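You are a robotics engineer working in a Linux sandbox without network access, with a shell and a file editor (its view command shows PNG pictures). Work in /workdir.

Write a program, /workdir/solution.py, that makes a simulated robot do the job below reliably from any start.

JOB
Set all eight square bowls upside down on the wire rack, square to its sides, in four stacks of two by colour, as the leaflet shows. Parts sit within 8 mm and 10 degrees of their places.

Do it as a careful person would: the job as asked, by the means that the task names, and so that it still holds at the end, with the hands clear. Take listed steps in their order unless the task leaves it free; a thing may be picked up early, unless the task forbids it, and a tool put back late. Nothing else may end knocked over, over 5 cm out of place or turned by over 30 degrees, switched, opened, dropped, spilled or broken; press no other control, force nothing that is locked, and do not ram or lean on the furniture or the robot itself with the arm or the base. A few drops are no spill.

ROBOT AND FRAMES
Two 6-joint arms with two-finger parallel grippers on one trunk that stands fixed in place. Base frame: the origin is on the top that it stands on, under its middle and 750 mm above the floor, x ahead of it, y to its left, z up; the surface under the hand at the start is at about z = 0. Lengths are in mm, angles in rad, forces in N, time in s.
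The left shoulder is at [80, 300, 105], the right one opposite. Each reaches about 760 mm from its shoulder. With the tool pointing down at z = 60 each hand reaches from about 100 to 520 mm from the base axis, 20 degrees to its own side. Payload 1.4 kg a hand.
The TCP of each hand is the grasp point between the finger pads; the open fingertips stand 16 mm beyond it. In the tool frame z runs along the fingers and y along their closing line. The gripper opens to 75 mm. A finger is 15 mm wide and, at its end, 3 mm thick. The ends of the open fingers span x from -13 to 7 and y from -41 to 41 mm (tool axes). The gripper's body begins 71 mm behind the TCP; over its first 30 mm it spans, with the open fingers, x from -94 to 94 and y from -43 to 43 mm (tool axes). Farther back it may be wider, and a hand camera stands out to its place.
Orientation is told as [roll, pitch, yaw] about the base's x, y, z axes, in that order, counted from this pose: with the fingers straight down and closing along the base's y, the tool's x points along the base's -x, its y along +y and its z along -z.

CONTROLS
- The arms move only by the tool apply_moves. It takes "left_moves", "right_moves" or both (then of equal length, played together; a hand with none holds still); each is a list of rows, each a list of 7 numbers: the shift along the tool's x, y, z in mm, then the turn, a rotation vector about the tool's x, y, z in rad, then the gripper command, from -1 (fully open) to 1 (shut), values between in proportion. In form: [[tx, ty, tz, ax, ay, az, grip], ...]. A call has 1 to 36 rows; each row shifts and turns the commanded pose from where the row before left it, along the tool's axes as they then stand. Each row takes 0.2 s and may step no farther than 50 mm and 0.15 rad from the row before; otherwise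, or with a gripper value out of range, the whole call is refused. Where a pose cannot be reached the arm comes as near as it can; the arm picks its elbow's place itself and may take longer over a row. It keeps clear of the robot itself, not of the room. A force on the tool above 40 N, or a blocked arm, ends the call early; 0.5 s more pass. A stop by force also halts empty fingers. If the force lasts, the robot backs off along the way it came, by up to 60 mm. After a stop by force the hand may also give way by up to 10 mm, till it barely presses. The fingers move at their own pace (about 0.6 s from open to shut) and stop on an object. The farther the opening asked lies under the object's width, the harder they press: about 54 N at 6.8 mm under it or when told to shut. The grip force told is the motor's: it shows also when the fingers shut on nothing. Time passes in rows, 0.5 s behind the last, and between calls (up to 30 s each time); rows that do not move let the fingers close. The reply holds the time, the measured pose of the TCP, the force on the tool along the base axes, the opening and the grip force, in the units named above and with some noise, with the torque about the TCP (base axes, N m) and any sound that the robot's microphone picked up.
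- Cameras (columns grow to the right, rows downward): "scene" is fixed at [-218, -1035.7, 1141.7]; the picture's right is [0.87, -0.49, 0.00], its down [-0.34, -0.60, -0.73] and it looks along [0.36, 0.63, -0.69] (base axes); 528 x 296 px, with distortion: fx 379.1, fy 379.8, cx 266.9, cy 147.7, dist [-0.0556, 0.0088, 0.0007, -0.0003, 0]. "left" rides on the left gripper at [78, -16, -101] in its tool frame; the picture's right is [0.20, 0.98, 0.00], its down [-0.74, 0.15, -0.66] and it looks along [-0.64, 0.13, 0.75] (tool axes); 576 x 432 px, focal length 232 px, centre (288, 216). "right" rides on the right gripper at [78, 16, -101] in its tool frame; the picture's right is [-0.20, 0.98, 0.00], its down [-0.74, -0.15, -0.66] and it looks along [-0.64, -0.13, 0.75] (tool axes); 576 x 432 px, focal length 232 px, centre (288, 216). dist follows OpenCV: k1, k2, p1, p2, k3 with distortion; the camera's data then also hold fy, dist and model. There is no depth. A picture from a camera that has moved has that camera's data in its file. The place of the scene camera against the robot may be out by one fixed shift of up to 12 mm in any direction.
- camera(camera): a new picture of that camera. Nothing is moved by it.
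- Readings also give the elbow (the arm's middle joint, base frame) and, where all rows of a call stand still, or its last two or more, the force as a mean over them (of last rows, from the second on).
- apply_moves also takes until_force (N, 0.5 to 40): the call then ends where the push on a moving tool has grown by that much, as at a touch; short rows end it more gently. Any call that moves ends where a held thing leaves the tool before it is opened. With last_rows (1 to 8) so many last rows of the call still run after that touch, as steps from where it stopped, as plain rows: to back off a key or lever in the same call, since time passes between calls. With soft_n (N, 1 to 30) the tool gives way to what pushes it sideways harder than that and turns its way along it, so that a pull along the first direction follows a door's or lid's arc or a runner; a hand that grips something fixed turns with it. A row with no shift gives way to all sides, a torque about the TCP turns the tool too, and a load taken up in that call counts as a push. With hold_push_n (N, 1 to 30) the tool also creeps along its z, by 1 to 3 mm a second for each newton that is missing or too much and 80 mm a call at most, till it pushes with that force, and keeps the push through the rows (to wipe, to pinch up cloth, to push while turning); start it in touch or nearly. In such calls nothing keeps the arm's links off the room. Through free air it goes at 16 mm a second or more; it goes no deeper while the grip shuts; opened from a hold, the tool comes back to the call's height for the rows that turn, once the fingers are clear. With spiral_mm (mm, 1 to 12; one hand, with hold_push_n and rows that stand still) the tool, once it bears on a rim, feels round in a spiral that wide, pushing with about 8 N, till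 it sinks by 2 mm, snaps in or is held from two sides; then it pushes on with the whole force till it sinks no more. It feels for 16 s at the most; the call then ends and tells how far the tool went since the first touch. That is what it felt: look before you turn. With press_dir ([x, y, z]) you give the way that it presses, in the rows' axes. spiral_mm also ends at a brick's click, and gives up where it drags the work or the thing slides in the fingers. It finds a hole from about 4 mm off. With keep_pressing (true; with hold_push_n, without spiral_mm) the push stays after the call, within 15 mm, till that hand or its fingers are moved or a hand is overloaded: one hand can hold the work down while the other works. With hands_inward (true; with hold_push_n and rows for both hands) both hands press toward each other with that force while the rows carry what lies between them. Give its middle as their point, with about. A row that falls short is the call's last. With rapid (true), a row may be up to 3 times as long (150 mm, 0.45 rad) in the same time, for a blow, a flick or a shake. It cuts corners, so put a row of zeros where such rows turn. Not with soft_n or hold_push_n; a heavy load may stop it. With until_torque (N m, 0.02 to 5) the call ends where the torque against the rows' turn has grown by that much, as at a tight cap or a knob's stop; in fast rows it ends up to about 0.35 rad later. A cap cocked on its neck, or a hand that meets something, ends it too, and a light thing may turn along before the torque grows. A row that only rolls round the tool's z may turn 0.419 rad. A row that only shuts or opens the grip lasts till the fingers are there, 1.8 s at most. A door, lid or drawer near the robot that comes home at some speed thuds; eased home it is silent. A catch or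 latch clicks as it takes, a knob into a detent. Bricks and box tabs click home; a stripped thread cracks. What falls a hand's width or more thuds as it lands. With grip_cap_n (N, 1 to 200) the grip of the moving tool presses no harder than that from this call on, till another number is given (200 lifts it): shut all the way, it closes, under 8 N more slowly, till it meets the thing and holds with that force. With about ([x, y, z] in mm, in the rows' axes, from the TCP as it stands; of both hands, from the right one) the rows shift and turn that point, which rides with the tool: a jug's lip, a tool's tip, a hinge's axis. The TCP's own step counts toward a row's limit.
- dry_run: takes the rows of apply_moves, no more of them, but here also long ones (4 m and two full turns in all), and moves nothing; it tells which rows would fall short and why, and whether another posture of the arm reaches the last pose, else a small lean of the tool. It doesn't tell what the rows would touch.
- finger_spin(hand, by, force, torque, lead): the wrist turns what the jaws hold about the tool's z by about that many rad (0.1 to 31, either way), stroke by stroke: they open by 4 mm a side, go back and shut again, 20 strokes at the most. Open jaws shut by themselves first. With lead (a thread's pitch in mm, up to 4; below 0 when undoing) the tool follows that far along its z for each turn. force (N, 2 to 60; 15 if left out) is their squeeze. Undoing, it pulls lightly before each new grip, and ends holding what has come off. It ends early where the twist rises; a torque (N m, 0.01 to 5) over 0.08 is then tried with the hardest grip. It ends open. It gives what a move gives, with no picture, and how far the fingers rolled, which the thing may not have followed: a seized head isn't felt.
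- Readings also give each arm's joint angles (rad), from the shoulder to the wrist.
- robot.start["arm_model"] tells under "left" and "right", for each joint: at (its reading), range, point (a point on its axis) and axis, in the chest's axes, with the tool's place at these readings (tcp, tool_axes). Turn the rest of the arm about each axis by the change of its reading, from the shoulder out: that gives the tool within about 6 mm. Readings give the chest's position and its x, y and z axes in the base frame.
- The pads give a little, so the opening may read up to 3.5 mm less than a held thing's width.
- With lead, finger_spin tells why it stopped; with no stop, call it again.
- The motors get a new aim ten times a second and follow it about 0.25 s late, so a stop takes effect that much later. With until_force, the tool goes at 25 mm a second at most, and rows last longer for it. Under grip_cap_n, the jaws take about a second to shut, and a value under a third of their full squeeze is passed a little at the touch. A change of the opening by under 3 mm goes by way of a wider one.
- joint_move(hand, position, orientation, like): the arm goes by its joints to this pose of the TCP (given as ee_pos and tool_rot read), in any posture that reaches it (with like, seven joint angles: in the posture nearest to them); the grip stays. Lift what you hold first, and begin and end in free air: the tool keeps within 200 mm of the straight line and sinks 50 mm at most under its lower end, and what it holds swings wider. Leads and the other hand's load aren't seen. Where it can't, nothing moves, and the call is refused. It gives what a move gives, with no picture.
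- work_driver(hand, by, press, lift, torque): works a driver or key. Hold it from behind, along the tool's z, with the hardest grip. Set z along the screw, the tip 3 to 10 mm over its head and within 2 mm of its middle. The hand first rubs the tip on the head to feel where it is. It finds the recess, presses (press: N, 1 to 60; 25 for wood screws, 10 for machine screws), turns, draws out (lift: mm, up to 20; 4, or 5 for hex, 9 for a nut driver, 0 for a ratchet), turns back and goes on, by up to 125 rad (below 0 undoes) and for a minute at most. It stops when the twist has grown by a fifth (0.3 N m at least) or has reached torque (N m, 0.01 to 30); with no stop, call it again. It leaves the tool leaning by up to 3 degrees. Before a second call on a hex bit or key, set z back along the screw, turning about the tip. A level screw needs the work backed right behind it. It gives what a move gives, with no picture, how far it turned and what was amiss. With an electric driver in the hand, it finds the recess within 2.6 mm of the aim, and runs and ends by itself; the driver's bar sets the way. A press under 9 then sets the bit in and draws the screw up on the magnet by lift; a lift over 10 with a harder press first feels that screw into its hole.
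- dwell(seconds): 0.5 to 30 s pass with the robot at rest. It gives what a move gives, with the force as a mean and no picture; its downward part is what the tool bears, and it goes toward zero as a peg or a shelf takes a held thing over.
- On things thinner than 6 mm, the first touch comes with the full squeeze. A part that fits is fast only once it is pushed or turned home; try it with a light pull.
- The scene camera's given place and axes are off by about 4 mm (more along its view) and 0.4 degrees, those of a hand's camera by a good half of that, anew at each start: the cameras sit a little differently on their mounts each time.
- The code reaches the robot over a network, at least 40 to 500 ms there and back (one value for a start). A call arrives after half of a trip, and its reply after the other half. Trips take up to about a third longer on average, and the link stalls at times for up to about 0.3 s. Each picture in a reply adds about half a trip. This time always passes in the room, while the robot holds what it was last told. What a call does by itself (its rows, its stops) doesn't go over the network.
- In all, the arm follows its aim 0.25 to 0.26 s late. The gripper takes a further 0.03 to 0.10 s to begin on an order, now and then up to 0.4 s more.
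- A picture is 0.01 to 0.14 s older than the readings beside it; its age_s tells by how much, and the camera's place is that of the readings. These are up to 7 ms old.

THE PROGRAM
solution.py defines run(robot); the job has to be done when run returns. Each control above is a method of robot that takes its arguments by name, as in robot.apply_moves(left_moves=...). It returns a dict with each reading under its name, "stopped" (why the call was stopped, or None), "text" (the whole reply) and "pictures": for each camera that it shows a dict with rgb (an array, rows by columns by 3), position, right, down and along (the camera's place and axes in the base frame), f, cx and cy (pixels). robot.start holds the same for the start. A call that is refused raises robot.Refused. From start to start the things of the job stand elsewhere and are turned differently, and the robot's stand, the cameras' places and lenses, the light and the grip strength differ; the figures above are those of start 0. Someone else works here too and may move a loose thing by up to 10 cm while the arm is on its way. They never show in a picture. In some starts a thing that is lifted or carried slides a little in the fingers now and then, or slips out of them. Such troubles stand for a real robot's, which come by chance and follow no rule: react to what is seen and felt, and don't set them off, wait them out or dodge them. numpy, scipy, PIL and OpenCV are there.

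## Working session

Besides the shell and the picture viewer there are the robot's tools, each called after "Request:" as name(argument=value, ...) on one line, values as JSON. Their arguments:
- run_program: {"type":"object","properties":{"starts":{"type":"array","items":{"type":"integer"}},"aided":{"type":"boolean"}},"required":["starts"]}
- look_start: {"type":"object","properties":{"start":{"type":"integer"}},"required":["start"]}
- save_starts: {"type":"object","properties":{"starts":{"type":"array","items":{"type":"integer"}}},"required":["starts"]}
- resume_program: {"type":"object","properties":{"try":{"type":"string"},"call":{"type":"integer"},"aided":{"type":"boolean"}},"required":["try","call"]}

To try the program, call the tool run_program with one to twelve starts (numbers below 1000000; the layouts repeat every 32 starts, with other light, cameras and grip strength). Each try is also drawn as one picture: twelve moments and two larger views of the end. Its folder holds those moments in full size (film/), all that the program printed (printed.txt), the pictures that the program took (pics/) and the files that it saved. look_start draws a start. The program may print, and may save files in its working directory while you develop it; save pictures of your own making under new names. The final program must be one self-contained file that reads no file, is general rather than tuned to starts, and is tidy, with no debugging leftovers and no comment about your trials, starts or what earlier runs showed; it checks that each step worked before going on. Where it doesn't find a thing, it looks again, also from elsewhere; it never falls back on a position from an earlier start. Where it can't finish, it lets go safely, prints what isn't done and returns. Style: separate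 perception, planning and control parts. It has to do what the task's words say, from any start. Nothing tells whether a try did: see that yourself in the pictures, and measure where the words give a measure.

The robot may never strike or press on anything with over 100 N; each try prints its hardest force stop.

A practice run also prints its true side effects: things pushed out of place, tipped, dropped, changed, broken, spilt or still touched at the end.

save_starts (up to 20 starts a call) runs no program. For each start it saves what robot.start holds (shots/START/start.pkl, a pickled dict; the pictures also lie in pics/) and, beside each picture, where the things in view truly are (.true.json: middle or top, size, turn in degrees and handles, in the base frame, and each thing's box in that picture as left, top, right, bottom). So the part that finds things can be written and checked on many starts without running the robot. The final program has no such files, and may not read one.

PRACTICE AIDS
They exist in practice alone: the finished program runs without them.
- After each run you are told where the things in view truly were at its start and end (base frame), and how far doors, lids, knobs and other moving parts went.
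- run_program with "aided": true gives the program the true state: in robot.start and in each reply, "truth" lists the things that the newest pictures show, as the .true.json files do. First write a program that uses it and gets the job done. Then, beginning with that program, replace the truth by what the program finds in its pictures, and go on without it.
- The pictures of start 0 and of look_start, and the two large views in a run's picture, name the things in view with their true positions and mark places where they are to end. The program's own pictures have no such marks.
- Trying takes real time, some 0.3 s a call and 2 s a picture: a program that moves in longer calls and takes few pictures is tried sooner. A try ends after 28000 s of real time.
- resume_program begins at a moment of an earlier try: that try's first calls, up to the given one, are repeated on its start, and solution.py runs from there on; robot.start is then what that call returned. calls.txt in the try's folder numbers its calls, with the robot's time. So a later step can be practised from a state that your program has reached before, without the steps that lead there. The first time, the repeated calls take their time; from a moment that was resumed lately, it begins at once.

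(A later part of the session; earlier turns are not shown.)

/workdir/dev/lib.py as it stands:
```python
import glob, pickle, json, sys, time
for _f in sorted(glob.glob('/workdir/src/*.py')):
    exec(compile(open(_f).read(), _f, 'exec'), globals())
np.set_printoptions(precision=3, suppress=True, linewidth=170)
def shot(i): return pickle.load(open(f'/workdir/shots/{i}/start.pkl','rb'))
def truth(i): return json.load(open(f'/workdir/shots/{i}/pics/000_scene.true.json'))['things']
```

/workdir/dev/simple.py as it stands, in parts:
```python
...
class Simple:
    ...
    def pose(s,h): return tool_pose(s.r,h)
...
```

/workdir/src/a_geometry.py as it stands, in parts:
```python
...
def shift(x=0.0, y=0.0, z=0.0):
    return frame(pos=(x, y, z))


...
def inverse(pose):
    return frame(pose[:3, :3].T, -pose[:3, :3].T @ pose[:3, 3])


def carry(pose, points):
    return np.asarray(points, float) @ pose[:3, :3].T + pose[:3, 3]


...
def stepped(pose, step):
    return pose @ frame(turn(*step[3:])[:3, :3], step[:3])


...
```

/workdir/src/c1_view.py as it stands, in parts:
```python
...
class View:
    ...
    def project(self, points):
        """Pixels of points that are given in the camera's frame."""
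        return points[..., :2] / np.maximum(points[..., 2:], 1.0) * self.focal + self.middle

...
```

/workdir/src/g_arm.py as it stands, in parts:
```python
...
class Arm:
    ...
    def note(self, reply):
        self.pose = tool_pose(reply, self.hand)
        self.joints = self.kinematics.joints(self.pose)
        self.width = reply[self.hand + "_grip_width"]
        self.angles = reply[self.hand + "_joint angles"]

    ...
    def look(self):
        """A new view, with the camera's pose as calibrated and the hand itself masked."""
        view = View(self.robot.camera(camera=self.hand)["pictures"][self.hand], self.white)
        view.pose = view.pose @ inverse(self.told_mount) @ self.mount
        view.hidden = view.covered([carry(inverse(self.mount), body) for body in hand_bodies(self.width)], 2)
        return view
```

View /tmp/a.png

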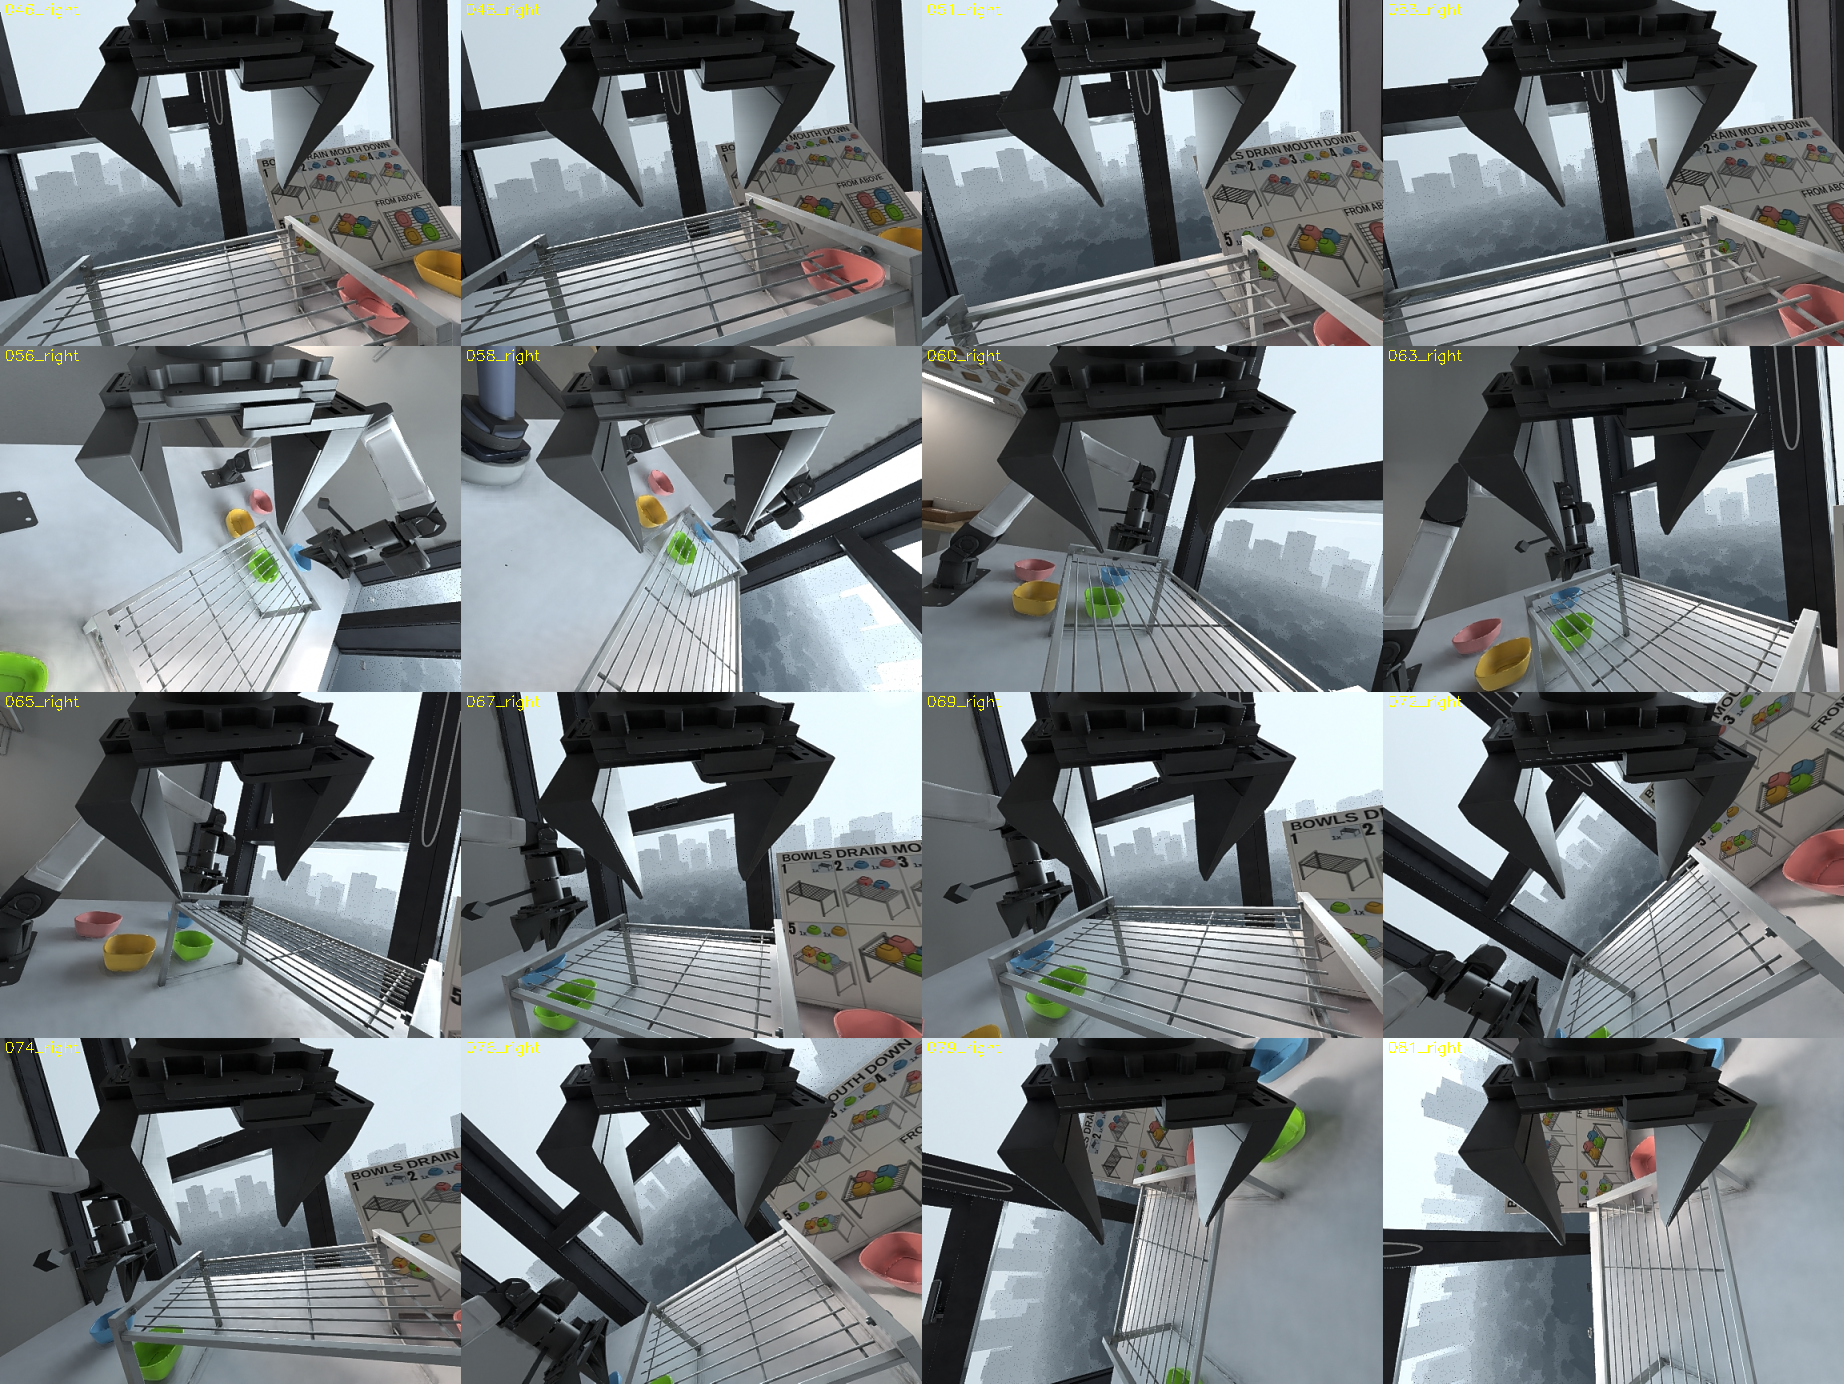

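View /tmp/b.png

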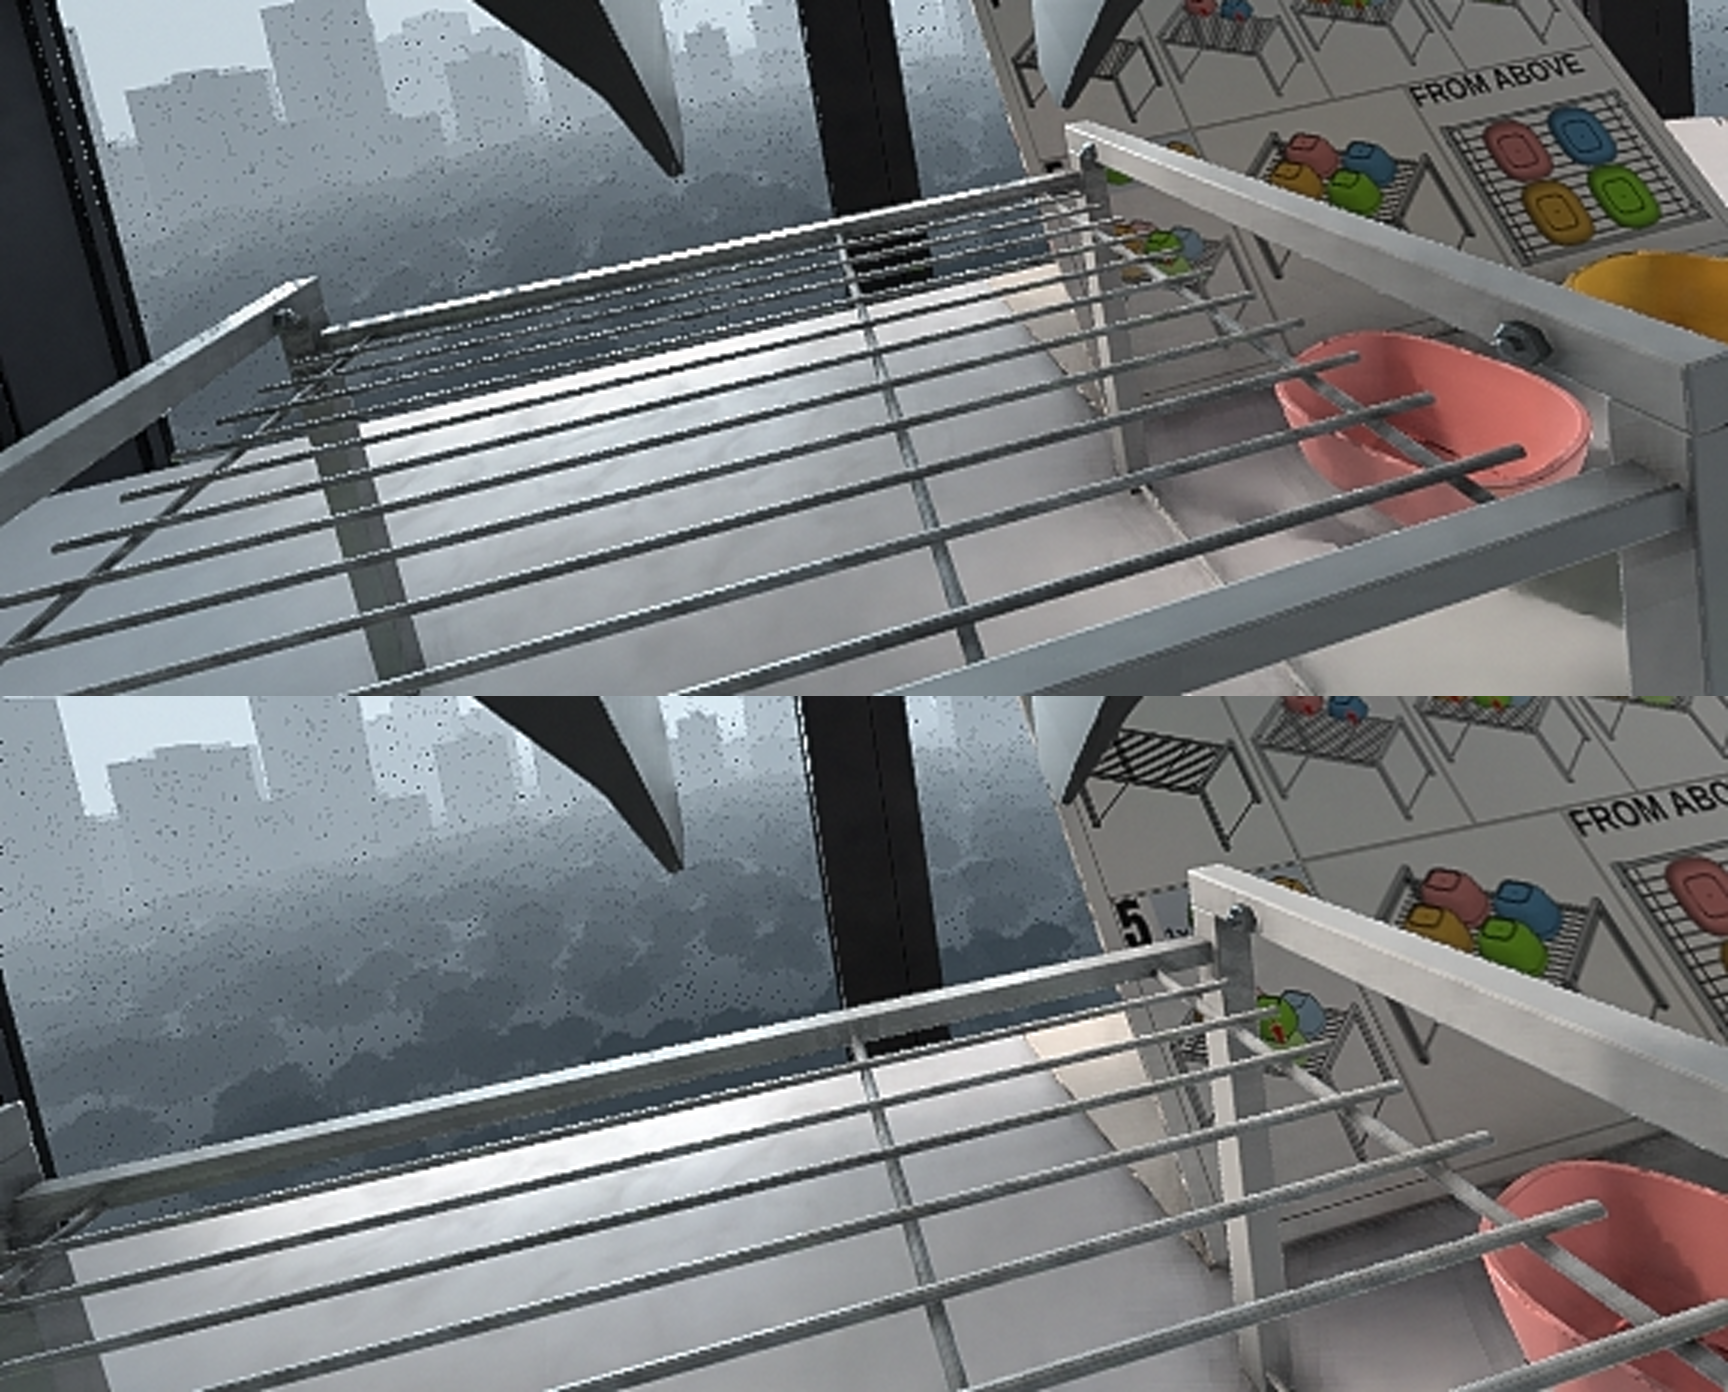

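```bash
cd /workdir && cat > dev/rackfit.py <<'EOF'
import sys; sys.path.insert(0,'/workdir/dev')
from rec import *
def views(run):
    start,log=pickle.load(open(f'/workdir/runs/{run}/log.pkl','rb'))
    class F: pass
    f=F(); f.start=start; arms={h:Arm(f,h) for h in HANDS}; out=[]; last=start
    for i,(name,k,r) in enumerate(log):
        if name!='camera': last=r; [a.note(r) for a in arms.values()]; continue
        if k['camera']=='scene': continue
        f.camera=lambda camera: r
        a=arms[k['camera']]; v=a.look(); v.hand=a.hand; v.arm=a; v.n=i+1; v.tool=v.pose@inverse(a.mount); v.truth=r.get('truth'); v.way=a.way; v.reply=last; out.append(v)
    return out
P0=dict(ex=105.5,ey0=154.,ey1=165.,ez0=160.,ez1=171.,lx0=94.5,bx0=96.,bx1=104.,bz0=141.,bz1=149.,w0=79.1,dw=16.55,wz=146.,c0=137.,c1=-44.,c2=-133.5,cz=143.,lowz=20.,r=1.3)
def model(P):
    boxes=[]
    for s in (1,-1):
        boxes.append(((-P['ex'],P['ex']),(s*P['ey0'],s*P['ey1']),(P['ez0'],P['ez1']),0))
        boxes.append(((s*P['bx0'],s*P['bx1']),(-P['ey0'],P['ey0']),(P['bz0'],P['bz1']),1))
        for t in (1,-1): boxes.append(((t*P['lx0'],t*P['ex']),(s*P['ey0'],s*P['ey1']),(5,P['ez0']),2))
    wires=[((P['w0']-k*P['dw'],-143,P['wz']),(P['w0']-k*P['dw'],151,P['wz'])) for k in range(11)]
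    wires+=[((-95,P[c],P['cz']),(95,P[c],P['cz'])) for c in ('c0','c1','c2')]
    return boxes,np.array(wires,float)
def lines(P,eye):
    boxes,wires=model(P); L=[]
    for b in boxes:
        ax=b[3]; o=[i for i in range(3) if i!=ax]; lo=np.min(b[:3],1); hi=np.max(b[:3],1)
        for s0 in (0,1):
            for s1 in (0,1):
                a=np.zeros(3); a[o[0]]=(lo,hi)[s0][o[0]]; a[o[1]]=(lo,hi)[s1][o[1]]; c=a.copy(); a[ax]=lo[ax]; c[ax]=hi[ax]
                f0=(eye[o[0]]-a[o[0]])*(2*s0-1)>0; f1=(eye[o[1]]-a[o[1]])*(2*s1-1)>0
                if f0 or f1: L.append((a,c,0))
    for a,c in wires: L.append((a,c,P['r']))
    return L
def draw(v,X,P,sc=1.5,col=(0,0,255),im=None):
    if im is None: im=cv2.resize((255*(v.rgb[...,::-1]/255)**.8).astype('u1'),None,fx=sc,fy=sc,interpolation=cv2.INTER_CUBIC)
    for a,c,r in lines(P,inverse(X)[:3,3]):
        p=carry(X,np.linspace(a,c,40)); p=p[p[:,2]>20]
        for q in v.project(p): 
            if abs(q).max()<2000: cv2.circle(im,tuple(np.round((q+.5)*sc-.5).astype(int)),1 if sc>2 else 0,col if r==0 else (0,255,255),-1)
    return im
if __name__=='__main__':
    V=views('013_start0')
    cv2.imwrite('/tmp/a.png',np.vstack([np.hstack([draw(v,inverse(v.pose)@shift(383,-38),P0,3)[:700][::-1,::-1]]) for v in (V[17],V[26])]))
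EOF
python3 dev/rackfit.py
```

```text
(no output)
```

View /tmp/a.png

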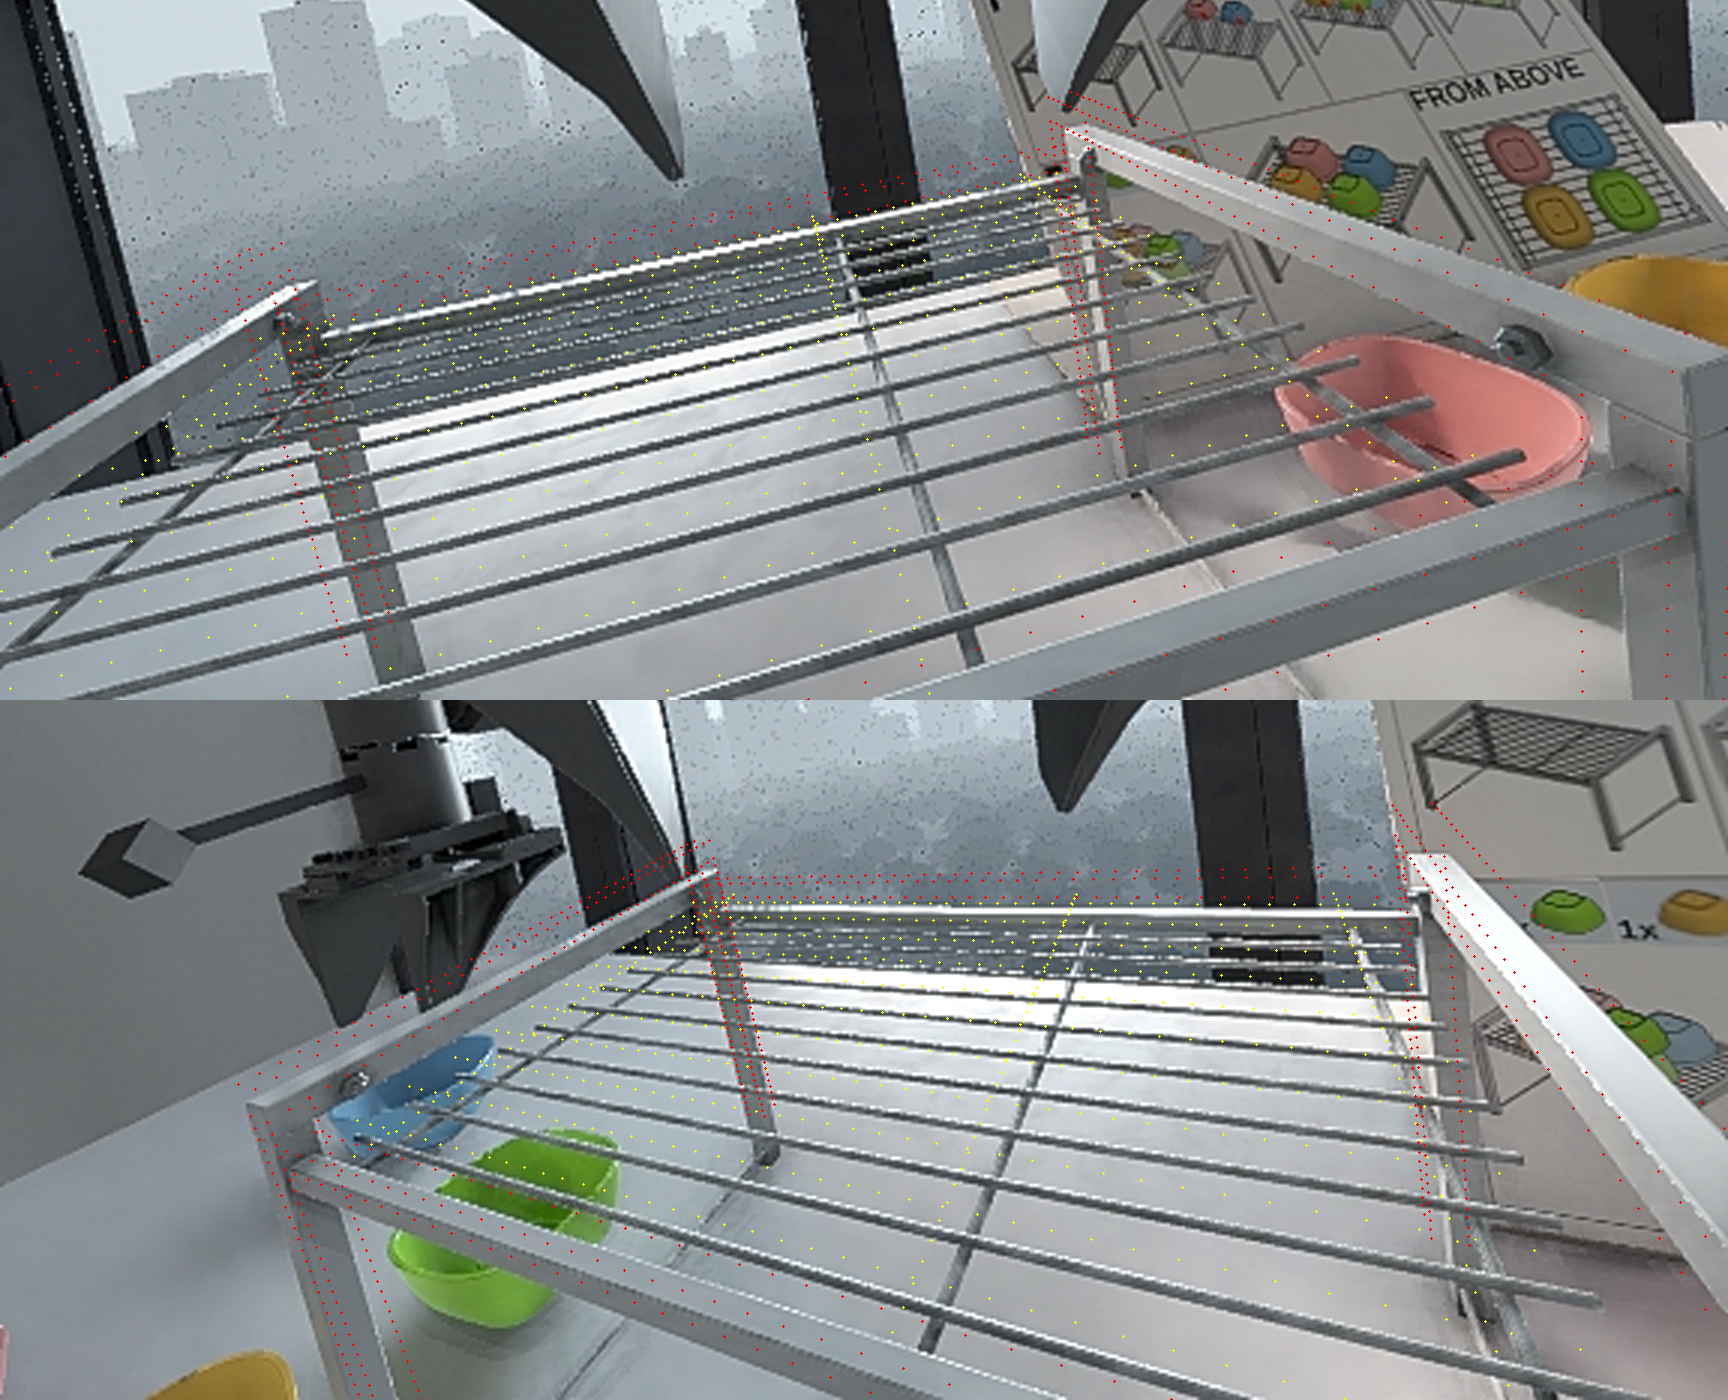

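```bash
cd /workdir && cat > /tmp/t.py <<'EOF'
import sys; sys.path.insert(0,'/workdir/dev')
from rackfit import *
from scipy.optimize import least_squares
V=views('013_start0')
def raw(X,Y): return [(1727-X+.5)/3-.5,(699-Y%700+.5)/3-.5]
def pts(t):
    w0,dw,wz,yr,yl,c1,ez0,fx,fy=t
    w=lambda k,y:(w0-k*dw,y,wz)
    a=[((105.5,-154,171),(1066,127)),((105.5,-165,171),(1088,123)),((-105.5,-154,171),(1688,372)),((-105.5,-154,ez0),(1697,437)),((105.5,154,171),(317,282)),((105.5,165,171),(298,281)),
       (w(10,yr),(1523,455)),(w(9,yr),(1432,402)),(w(8,yr),(1358,359)),(w(7,yr),(1302,326)),(w(6,yr),(1252,297)),(w(6,yl),(52,553)),(w(5,yl),(122,503)),(w(4,yl),(175,460)),(w(3,yl),(218,426)),(w(2,yl),(258,391)),
       ((fx,-fy,0),(1140,495)),(w(10,c1),(958,618)),(w(9,c1),(932,535)),(w(8,c1),(912,470))]
    b=[((-105.5,165,171),(247,1105)),((-105.5,154,171),(268,1107)),((105.5,154,171),(716,870)),((105.5,-154,171),(1409,856)),((105.5,-165,171),(1445,855)),
       (w(8,yr),(1600,1302)),(w(7,yr),(1565,1224)),(w(6,yr),(1522,1160)),(w(5,yr),(1495,1108)),(w(4,yr),(1465,1062)),(w(3,yr),(1440,1026)),
       (w(10,yl),(355,1138)),(w(9,yl),(415,1105)),(w(8,yl),(458,1075)),(w(7,yl),(497,1050)),(w(6,yl),(535,1027)),(w(5,yl),(568,1006)),(w(4,yl),(600,989)),(w(3,yl),(628,972)),((fx,fy,0),(775,1160)),(w(10,c1),(948,1308)),(w(9,c1),(972,1240))]
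    return a,b
def res(x):
    out=[]
    for v,p,d in zip((V[17],V[26]),pts(x[12:]),(x[:6],x[6:12])):
        X=stepped(inverse(v.pose)@shift(383,-38),d); out.append(v.project(carry(X,[q[0] for q in p]))-[raw(*q[1]) for q in p])
    return np.vstack(out).ravel()
r=least_squares(res,np.r_[np.zeros(12),79,16.5,146,-145,153,-44,160,100,154],loss='soft_l1')
print(deg(r.x[:6]),deg(r.x[6:12]),r.x[12:]); print(r.fun.reshape(-1,2).round(1).T)
P=dict(P0); P.update(w0=r.x[12],dw=r.x[13],wz=r.x[14],c1=r.x[17],cz=r.x[14]-2.6)
cv2.imwrite('/tmp/a.png',np.vstack([np.hstack([draw(v,stepped(inverse(v.pose)@shift(383,-38),d),P,3)[:700][::-1,::-1]]) for v,d in ((V[17],r.x[:6]),(V[26],r.x[6:12]))]))
EOF
python3 /tmp/t.py
```

```text
[-4.  -7.4 -9.2  0.6  3.1 -1. ] [-10.4  -4.1 -10.7   1.4   3.5   1.8] [  68.288   16.044  152.976 -140.958  137.567  -43.116  162.113   95.85   158.724]
[[-2.2 -2.5  0.1  2.2 -5.7 -2.   0.2  0.  -0.9 -0.5 -1.4  3.2  2.7  0.9 -1.1 -1.7  1.   0.5  0.1 -0.3  3.3  3.8  0.  -0.3 -1.3 -2.5  2.   0.4  1.7  0.2 -0.9 -0.5  1.1
  -0.7 -2.  -2.  -2.3 -1.9 -1.8  7.9  0.7  0.1]
 [-0.2 -0.1 -2.9 -0.   6.7  4.6 -0.6 -0.  -0.1  0.5  0.3 -3.7 -1.9 -1.2  0.1 -0.9 -0.   3.8  2.7  1.5  1.2  0.   1.4 -0.5 -0.7  0.5  1.1  0.8  0.6 -0.6 -0.7 -1.7 -1.1
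  -0.9 -0.3  0.   0.2  1.   1.2  0.1 -1.7 -0.1]]
```

View /tmp/a.png

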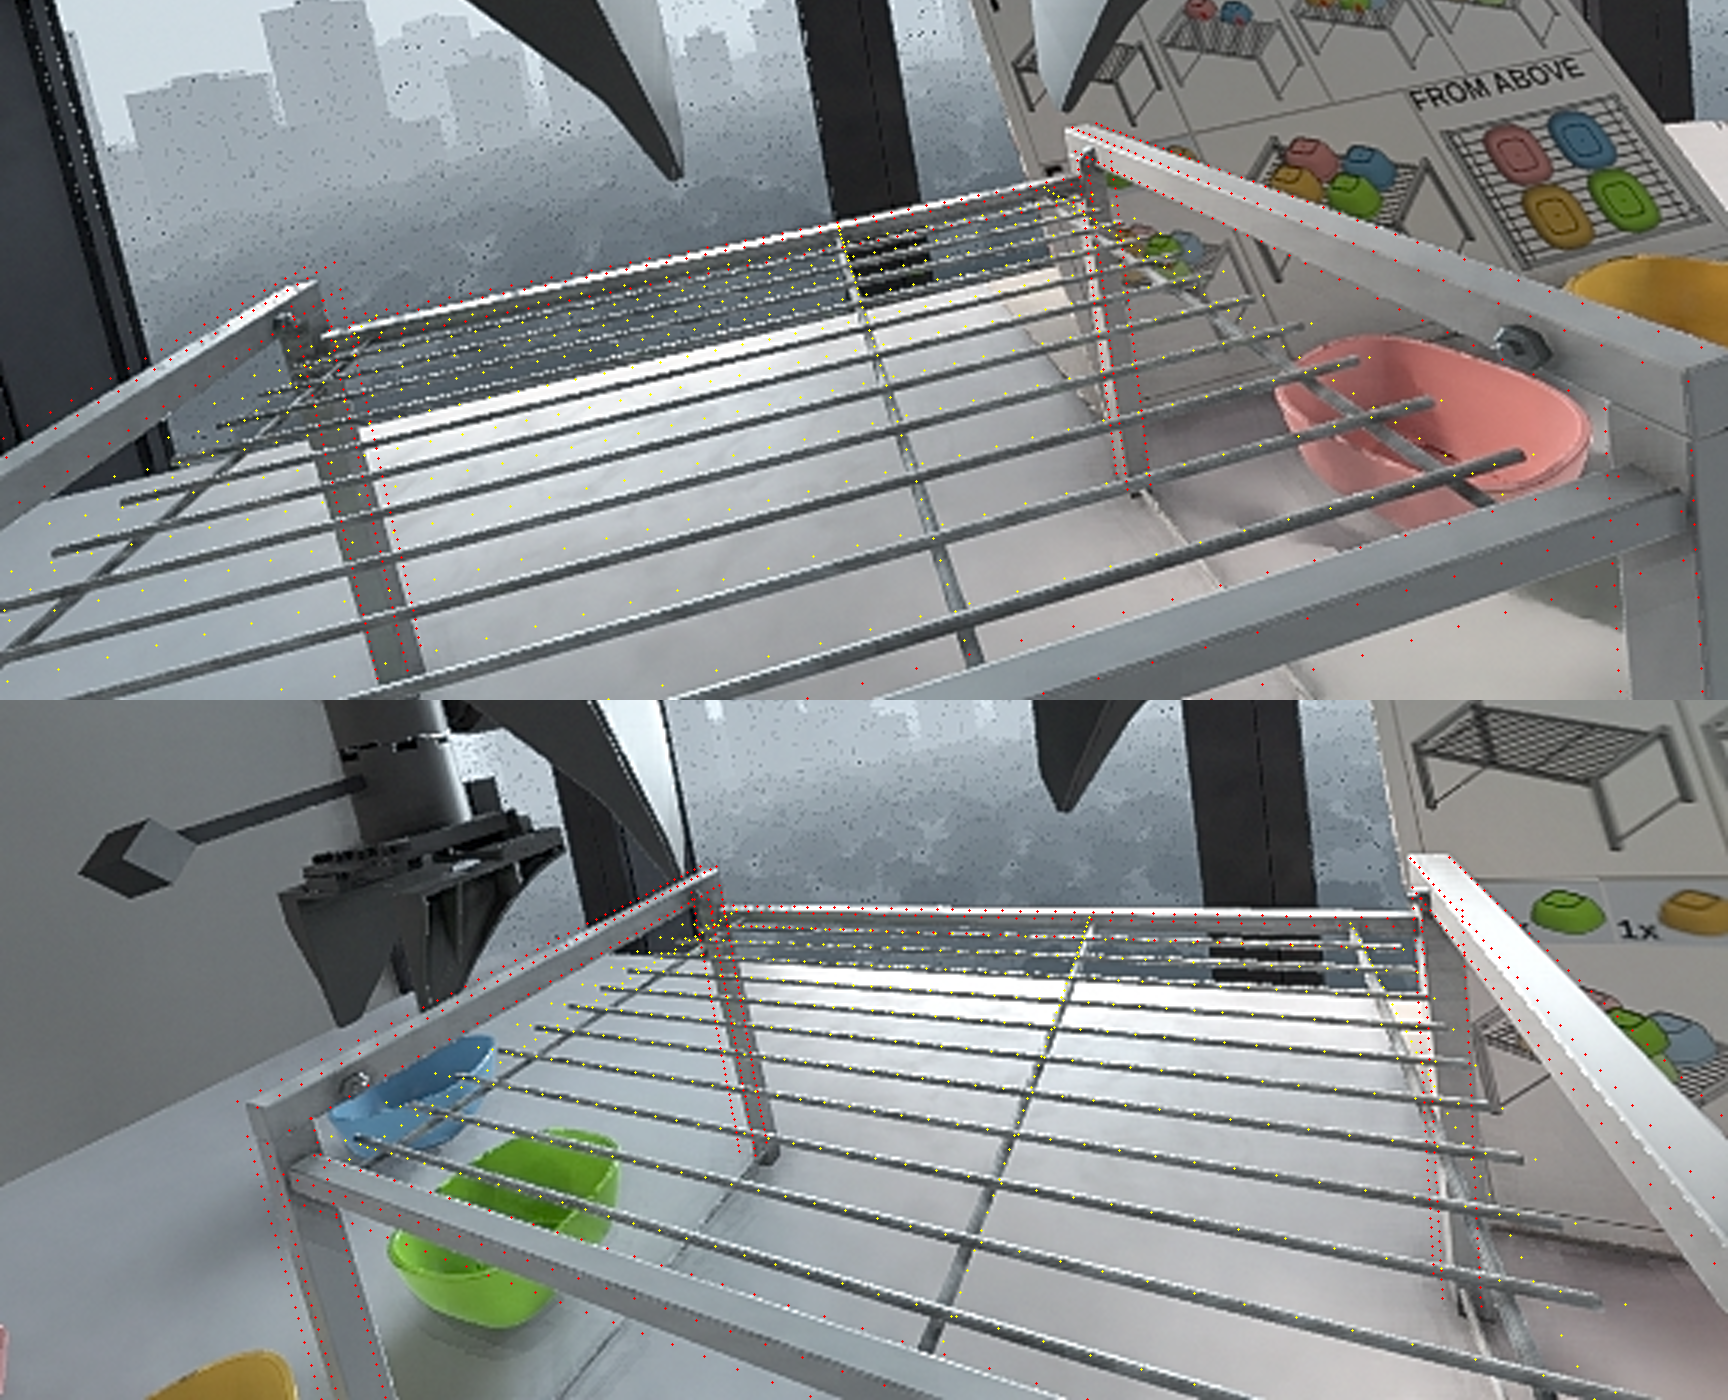

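```bash
cd /workdir && sed -i 's/(w(6,yl),(52,553)),(w(5,yl),(122,503)),(w(4,yl),(175,460)),(w(3,yl),(218,426)),(w(2,yl),(258,391))/(w(5,yl),(52,553)),(w(4,yl),(122,503)),(w(3,yl),(175,460)),(w(2,yl),(218,426)),(w(1,yl),(258,391))/; s/((fx,fy,0),(775,1160)),//' /tmp/t.py && python3 /tmp/t.py
```

```text
[ -8.6  -7.6 -10.   -0.5   3.7  -0.6] [ -9.   -3.2 -11.9   0.6   3.3   0.8] [  77.651   16.52   148.514 -145.789  152.056  -45.377  161.019   97.838  159.691]
[[-0.2 -0.6 -0.7  0.7 -1.4  2.4  0.4  0.5 -0.3  0.2 -0.7 -0.8  0.9  0.6 -0.3  0.  -0.   0.1 -0.1 -0.3 -0.4  0.5 -1.   0.8 -0.3 -0.9  2.6  0.3  1.  -0.9 -2.4 -0.5  1.8
   0.4 -0.5 -0.2 -0.4  0.1  0.2  0.4 -0.5]
 [-0.3 -0.  -0.1 -0.   0.7 -1.7  0.4  0.6  0.2  0.5  0.1  1.   0.7  0.   0.2 -1.6  0.  -0.2 -0.8 -1.9  0.9 -0.2  0.4  0.1 -0.   0.2  0.8  0.5  0.3 -0.9 -0.9 -0.1 -0.1
  -0.4 -0.1 -0.1 -0.2  0.4  0.5 -1.2 -0.1]]
```

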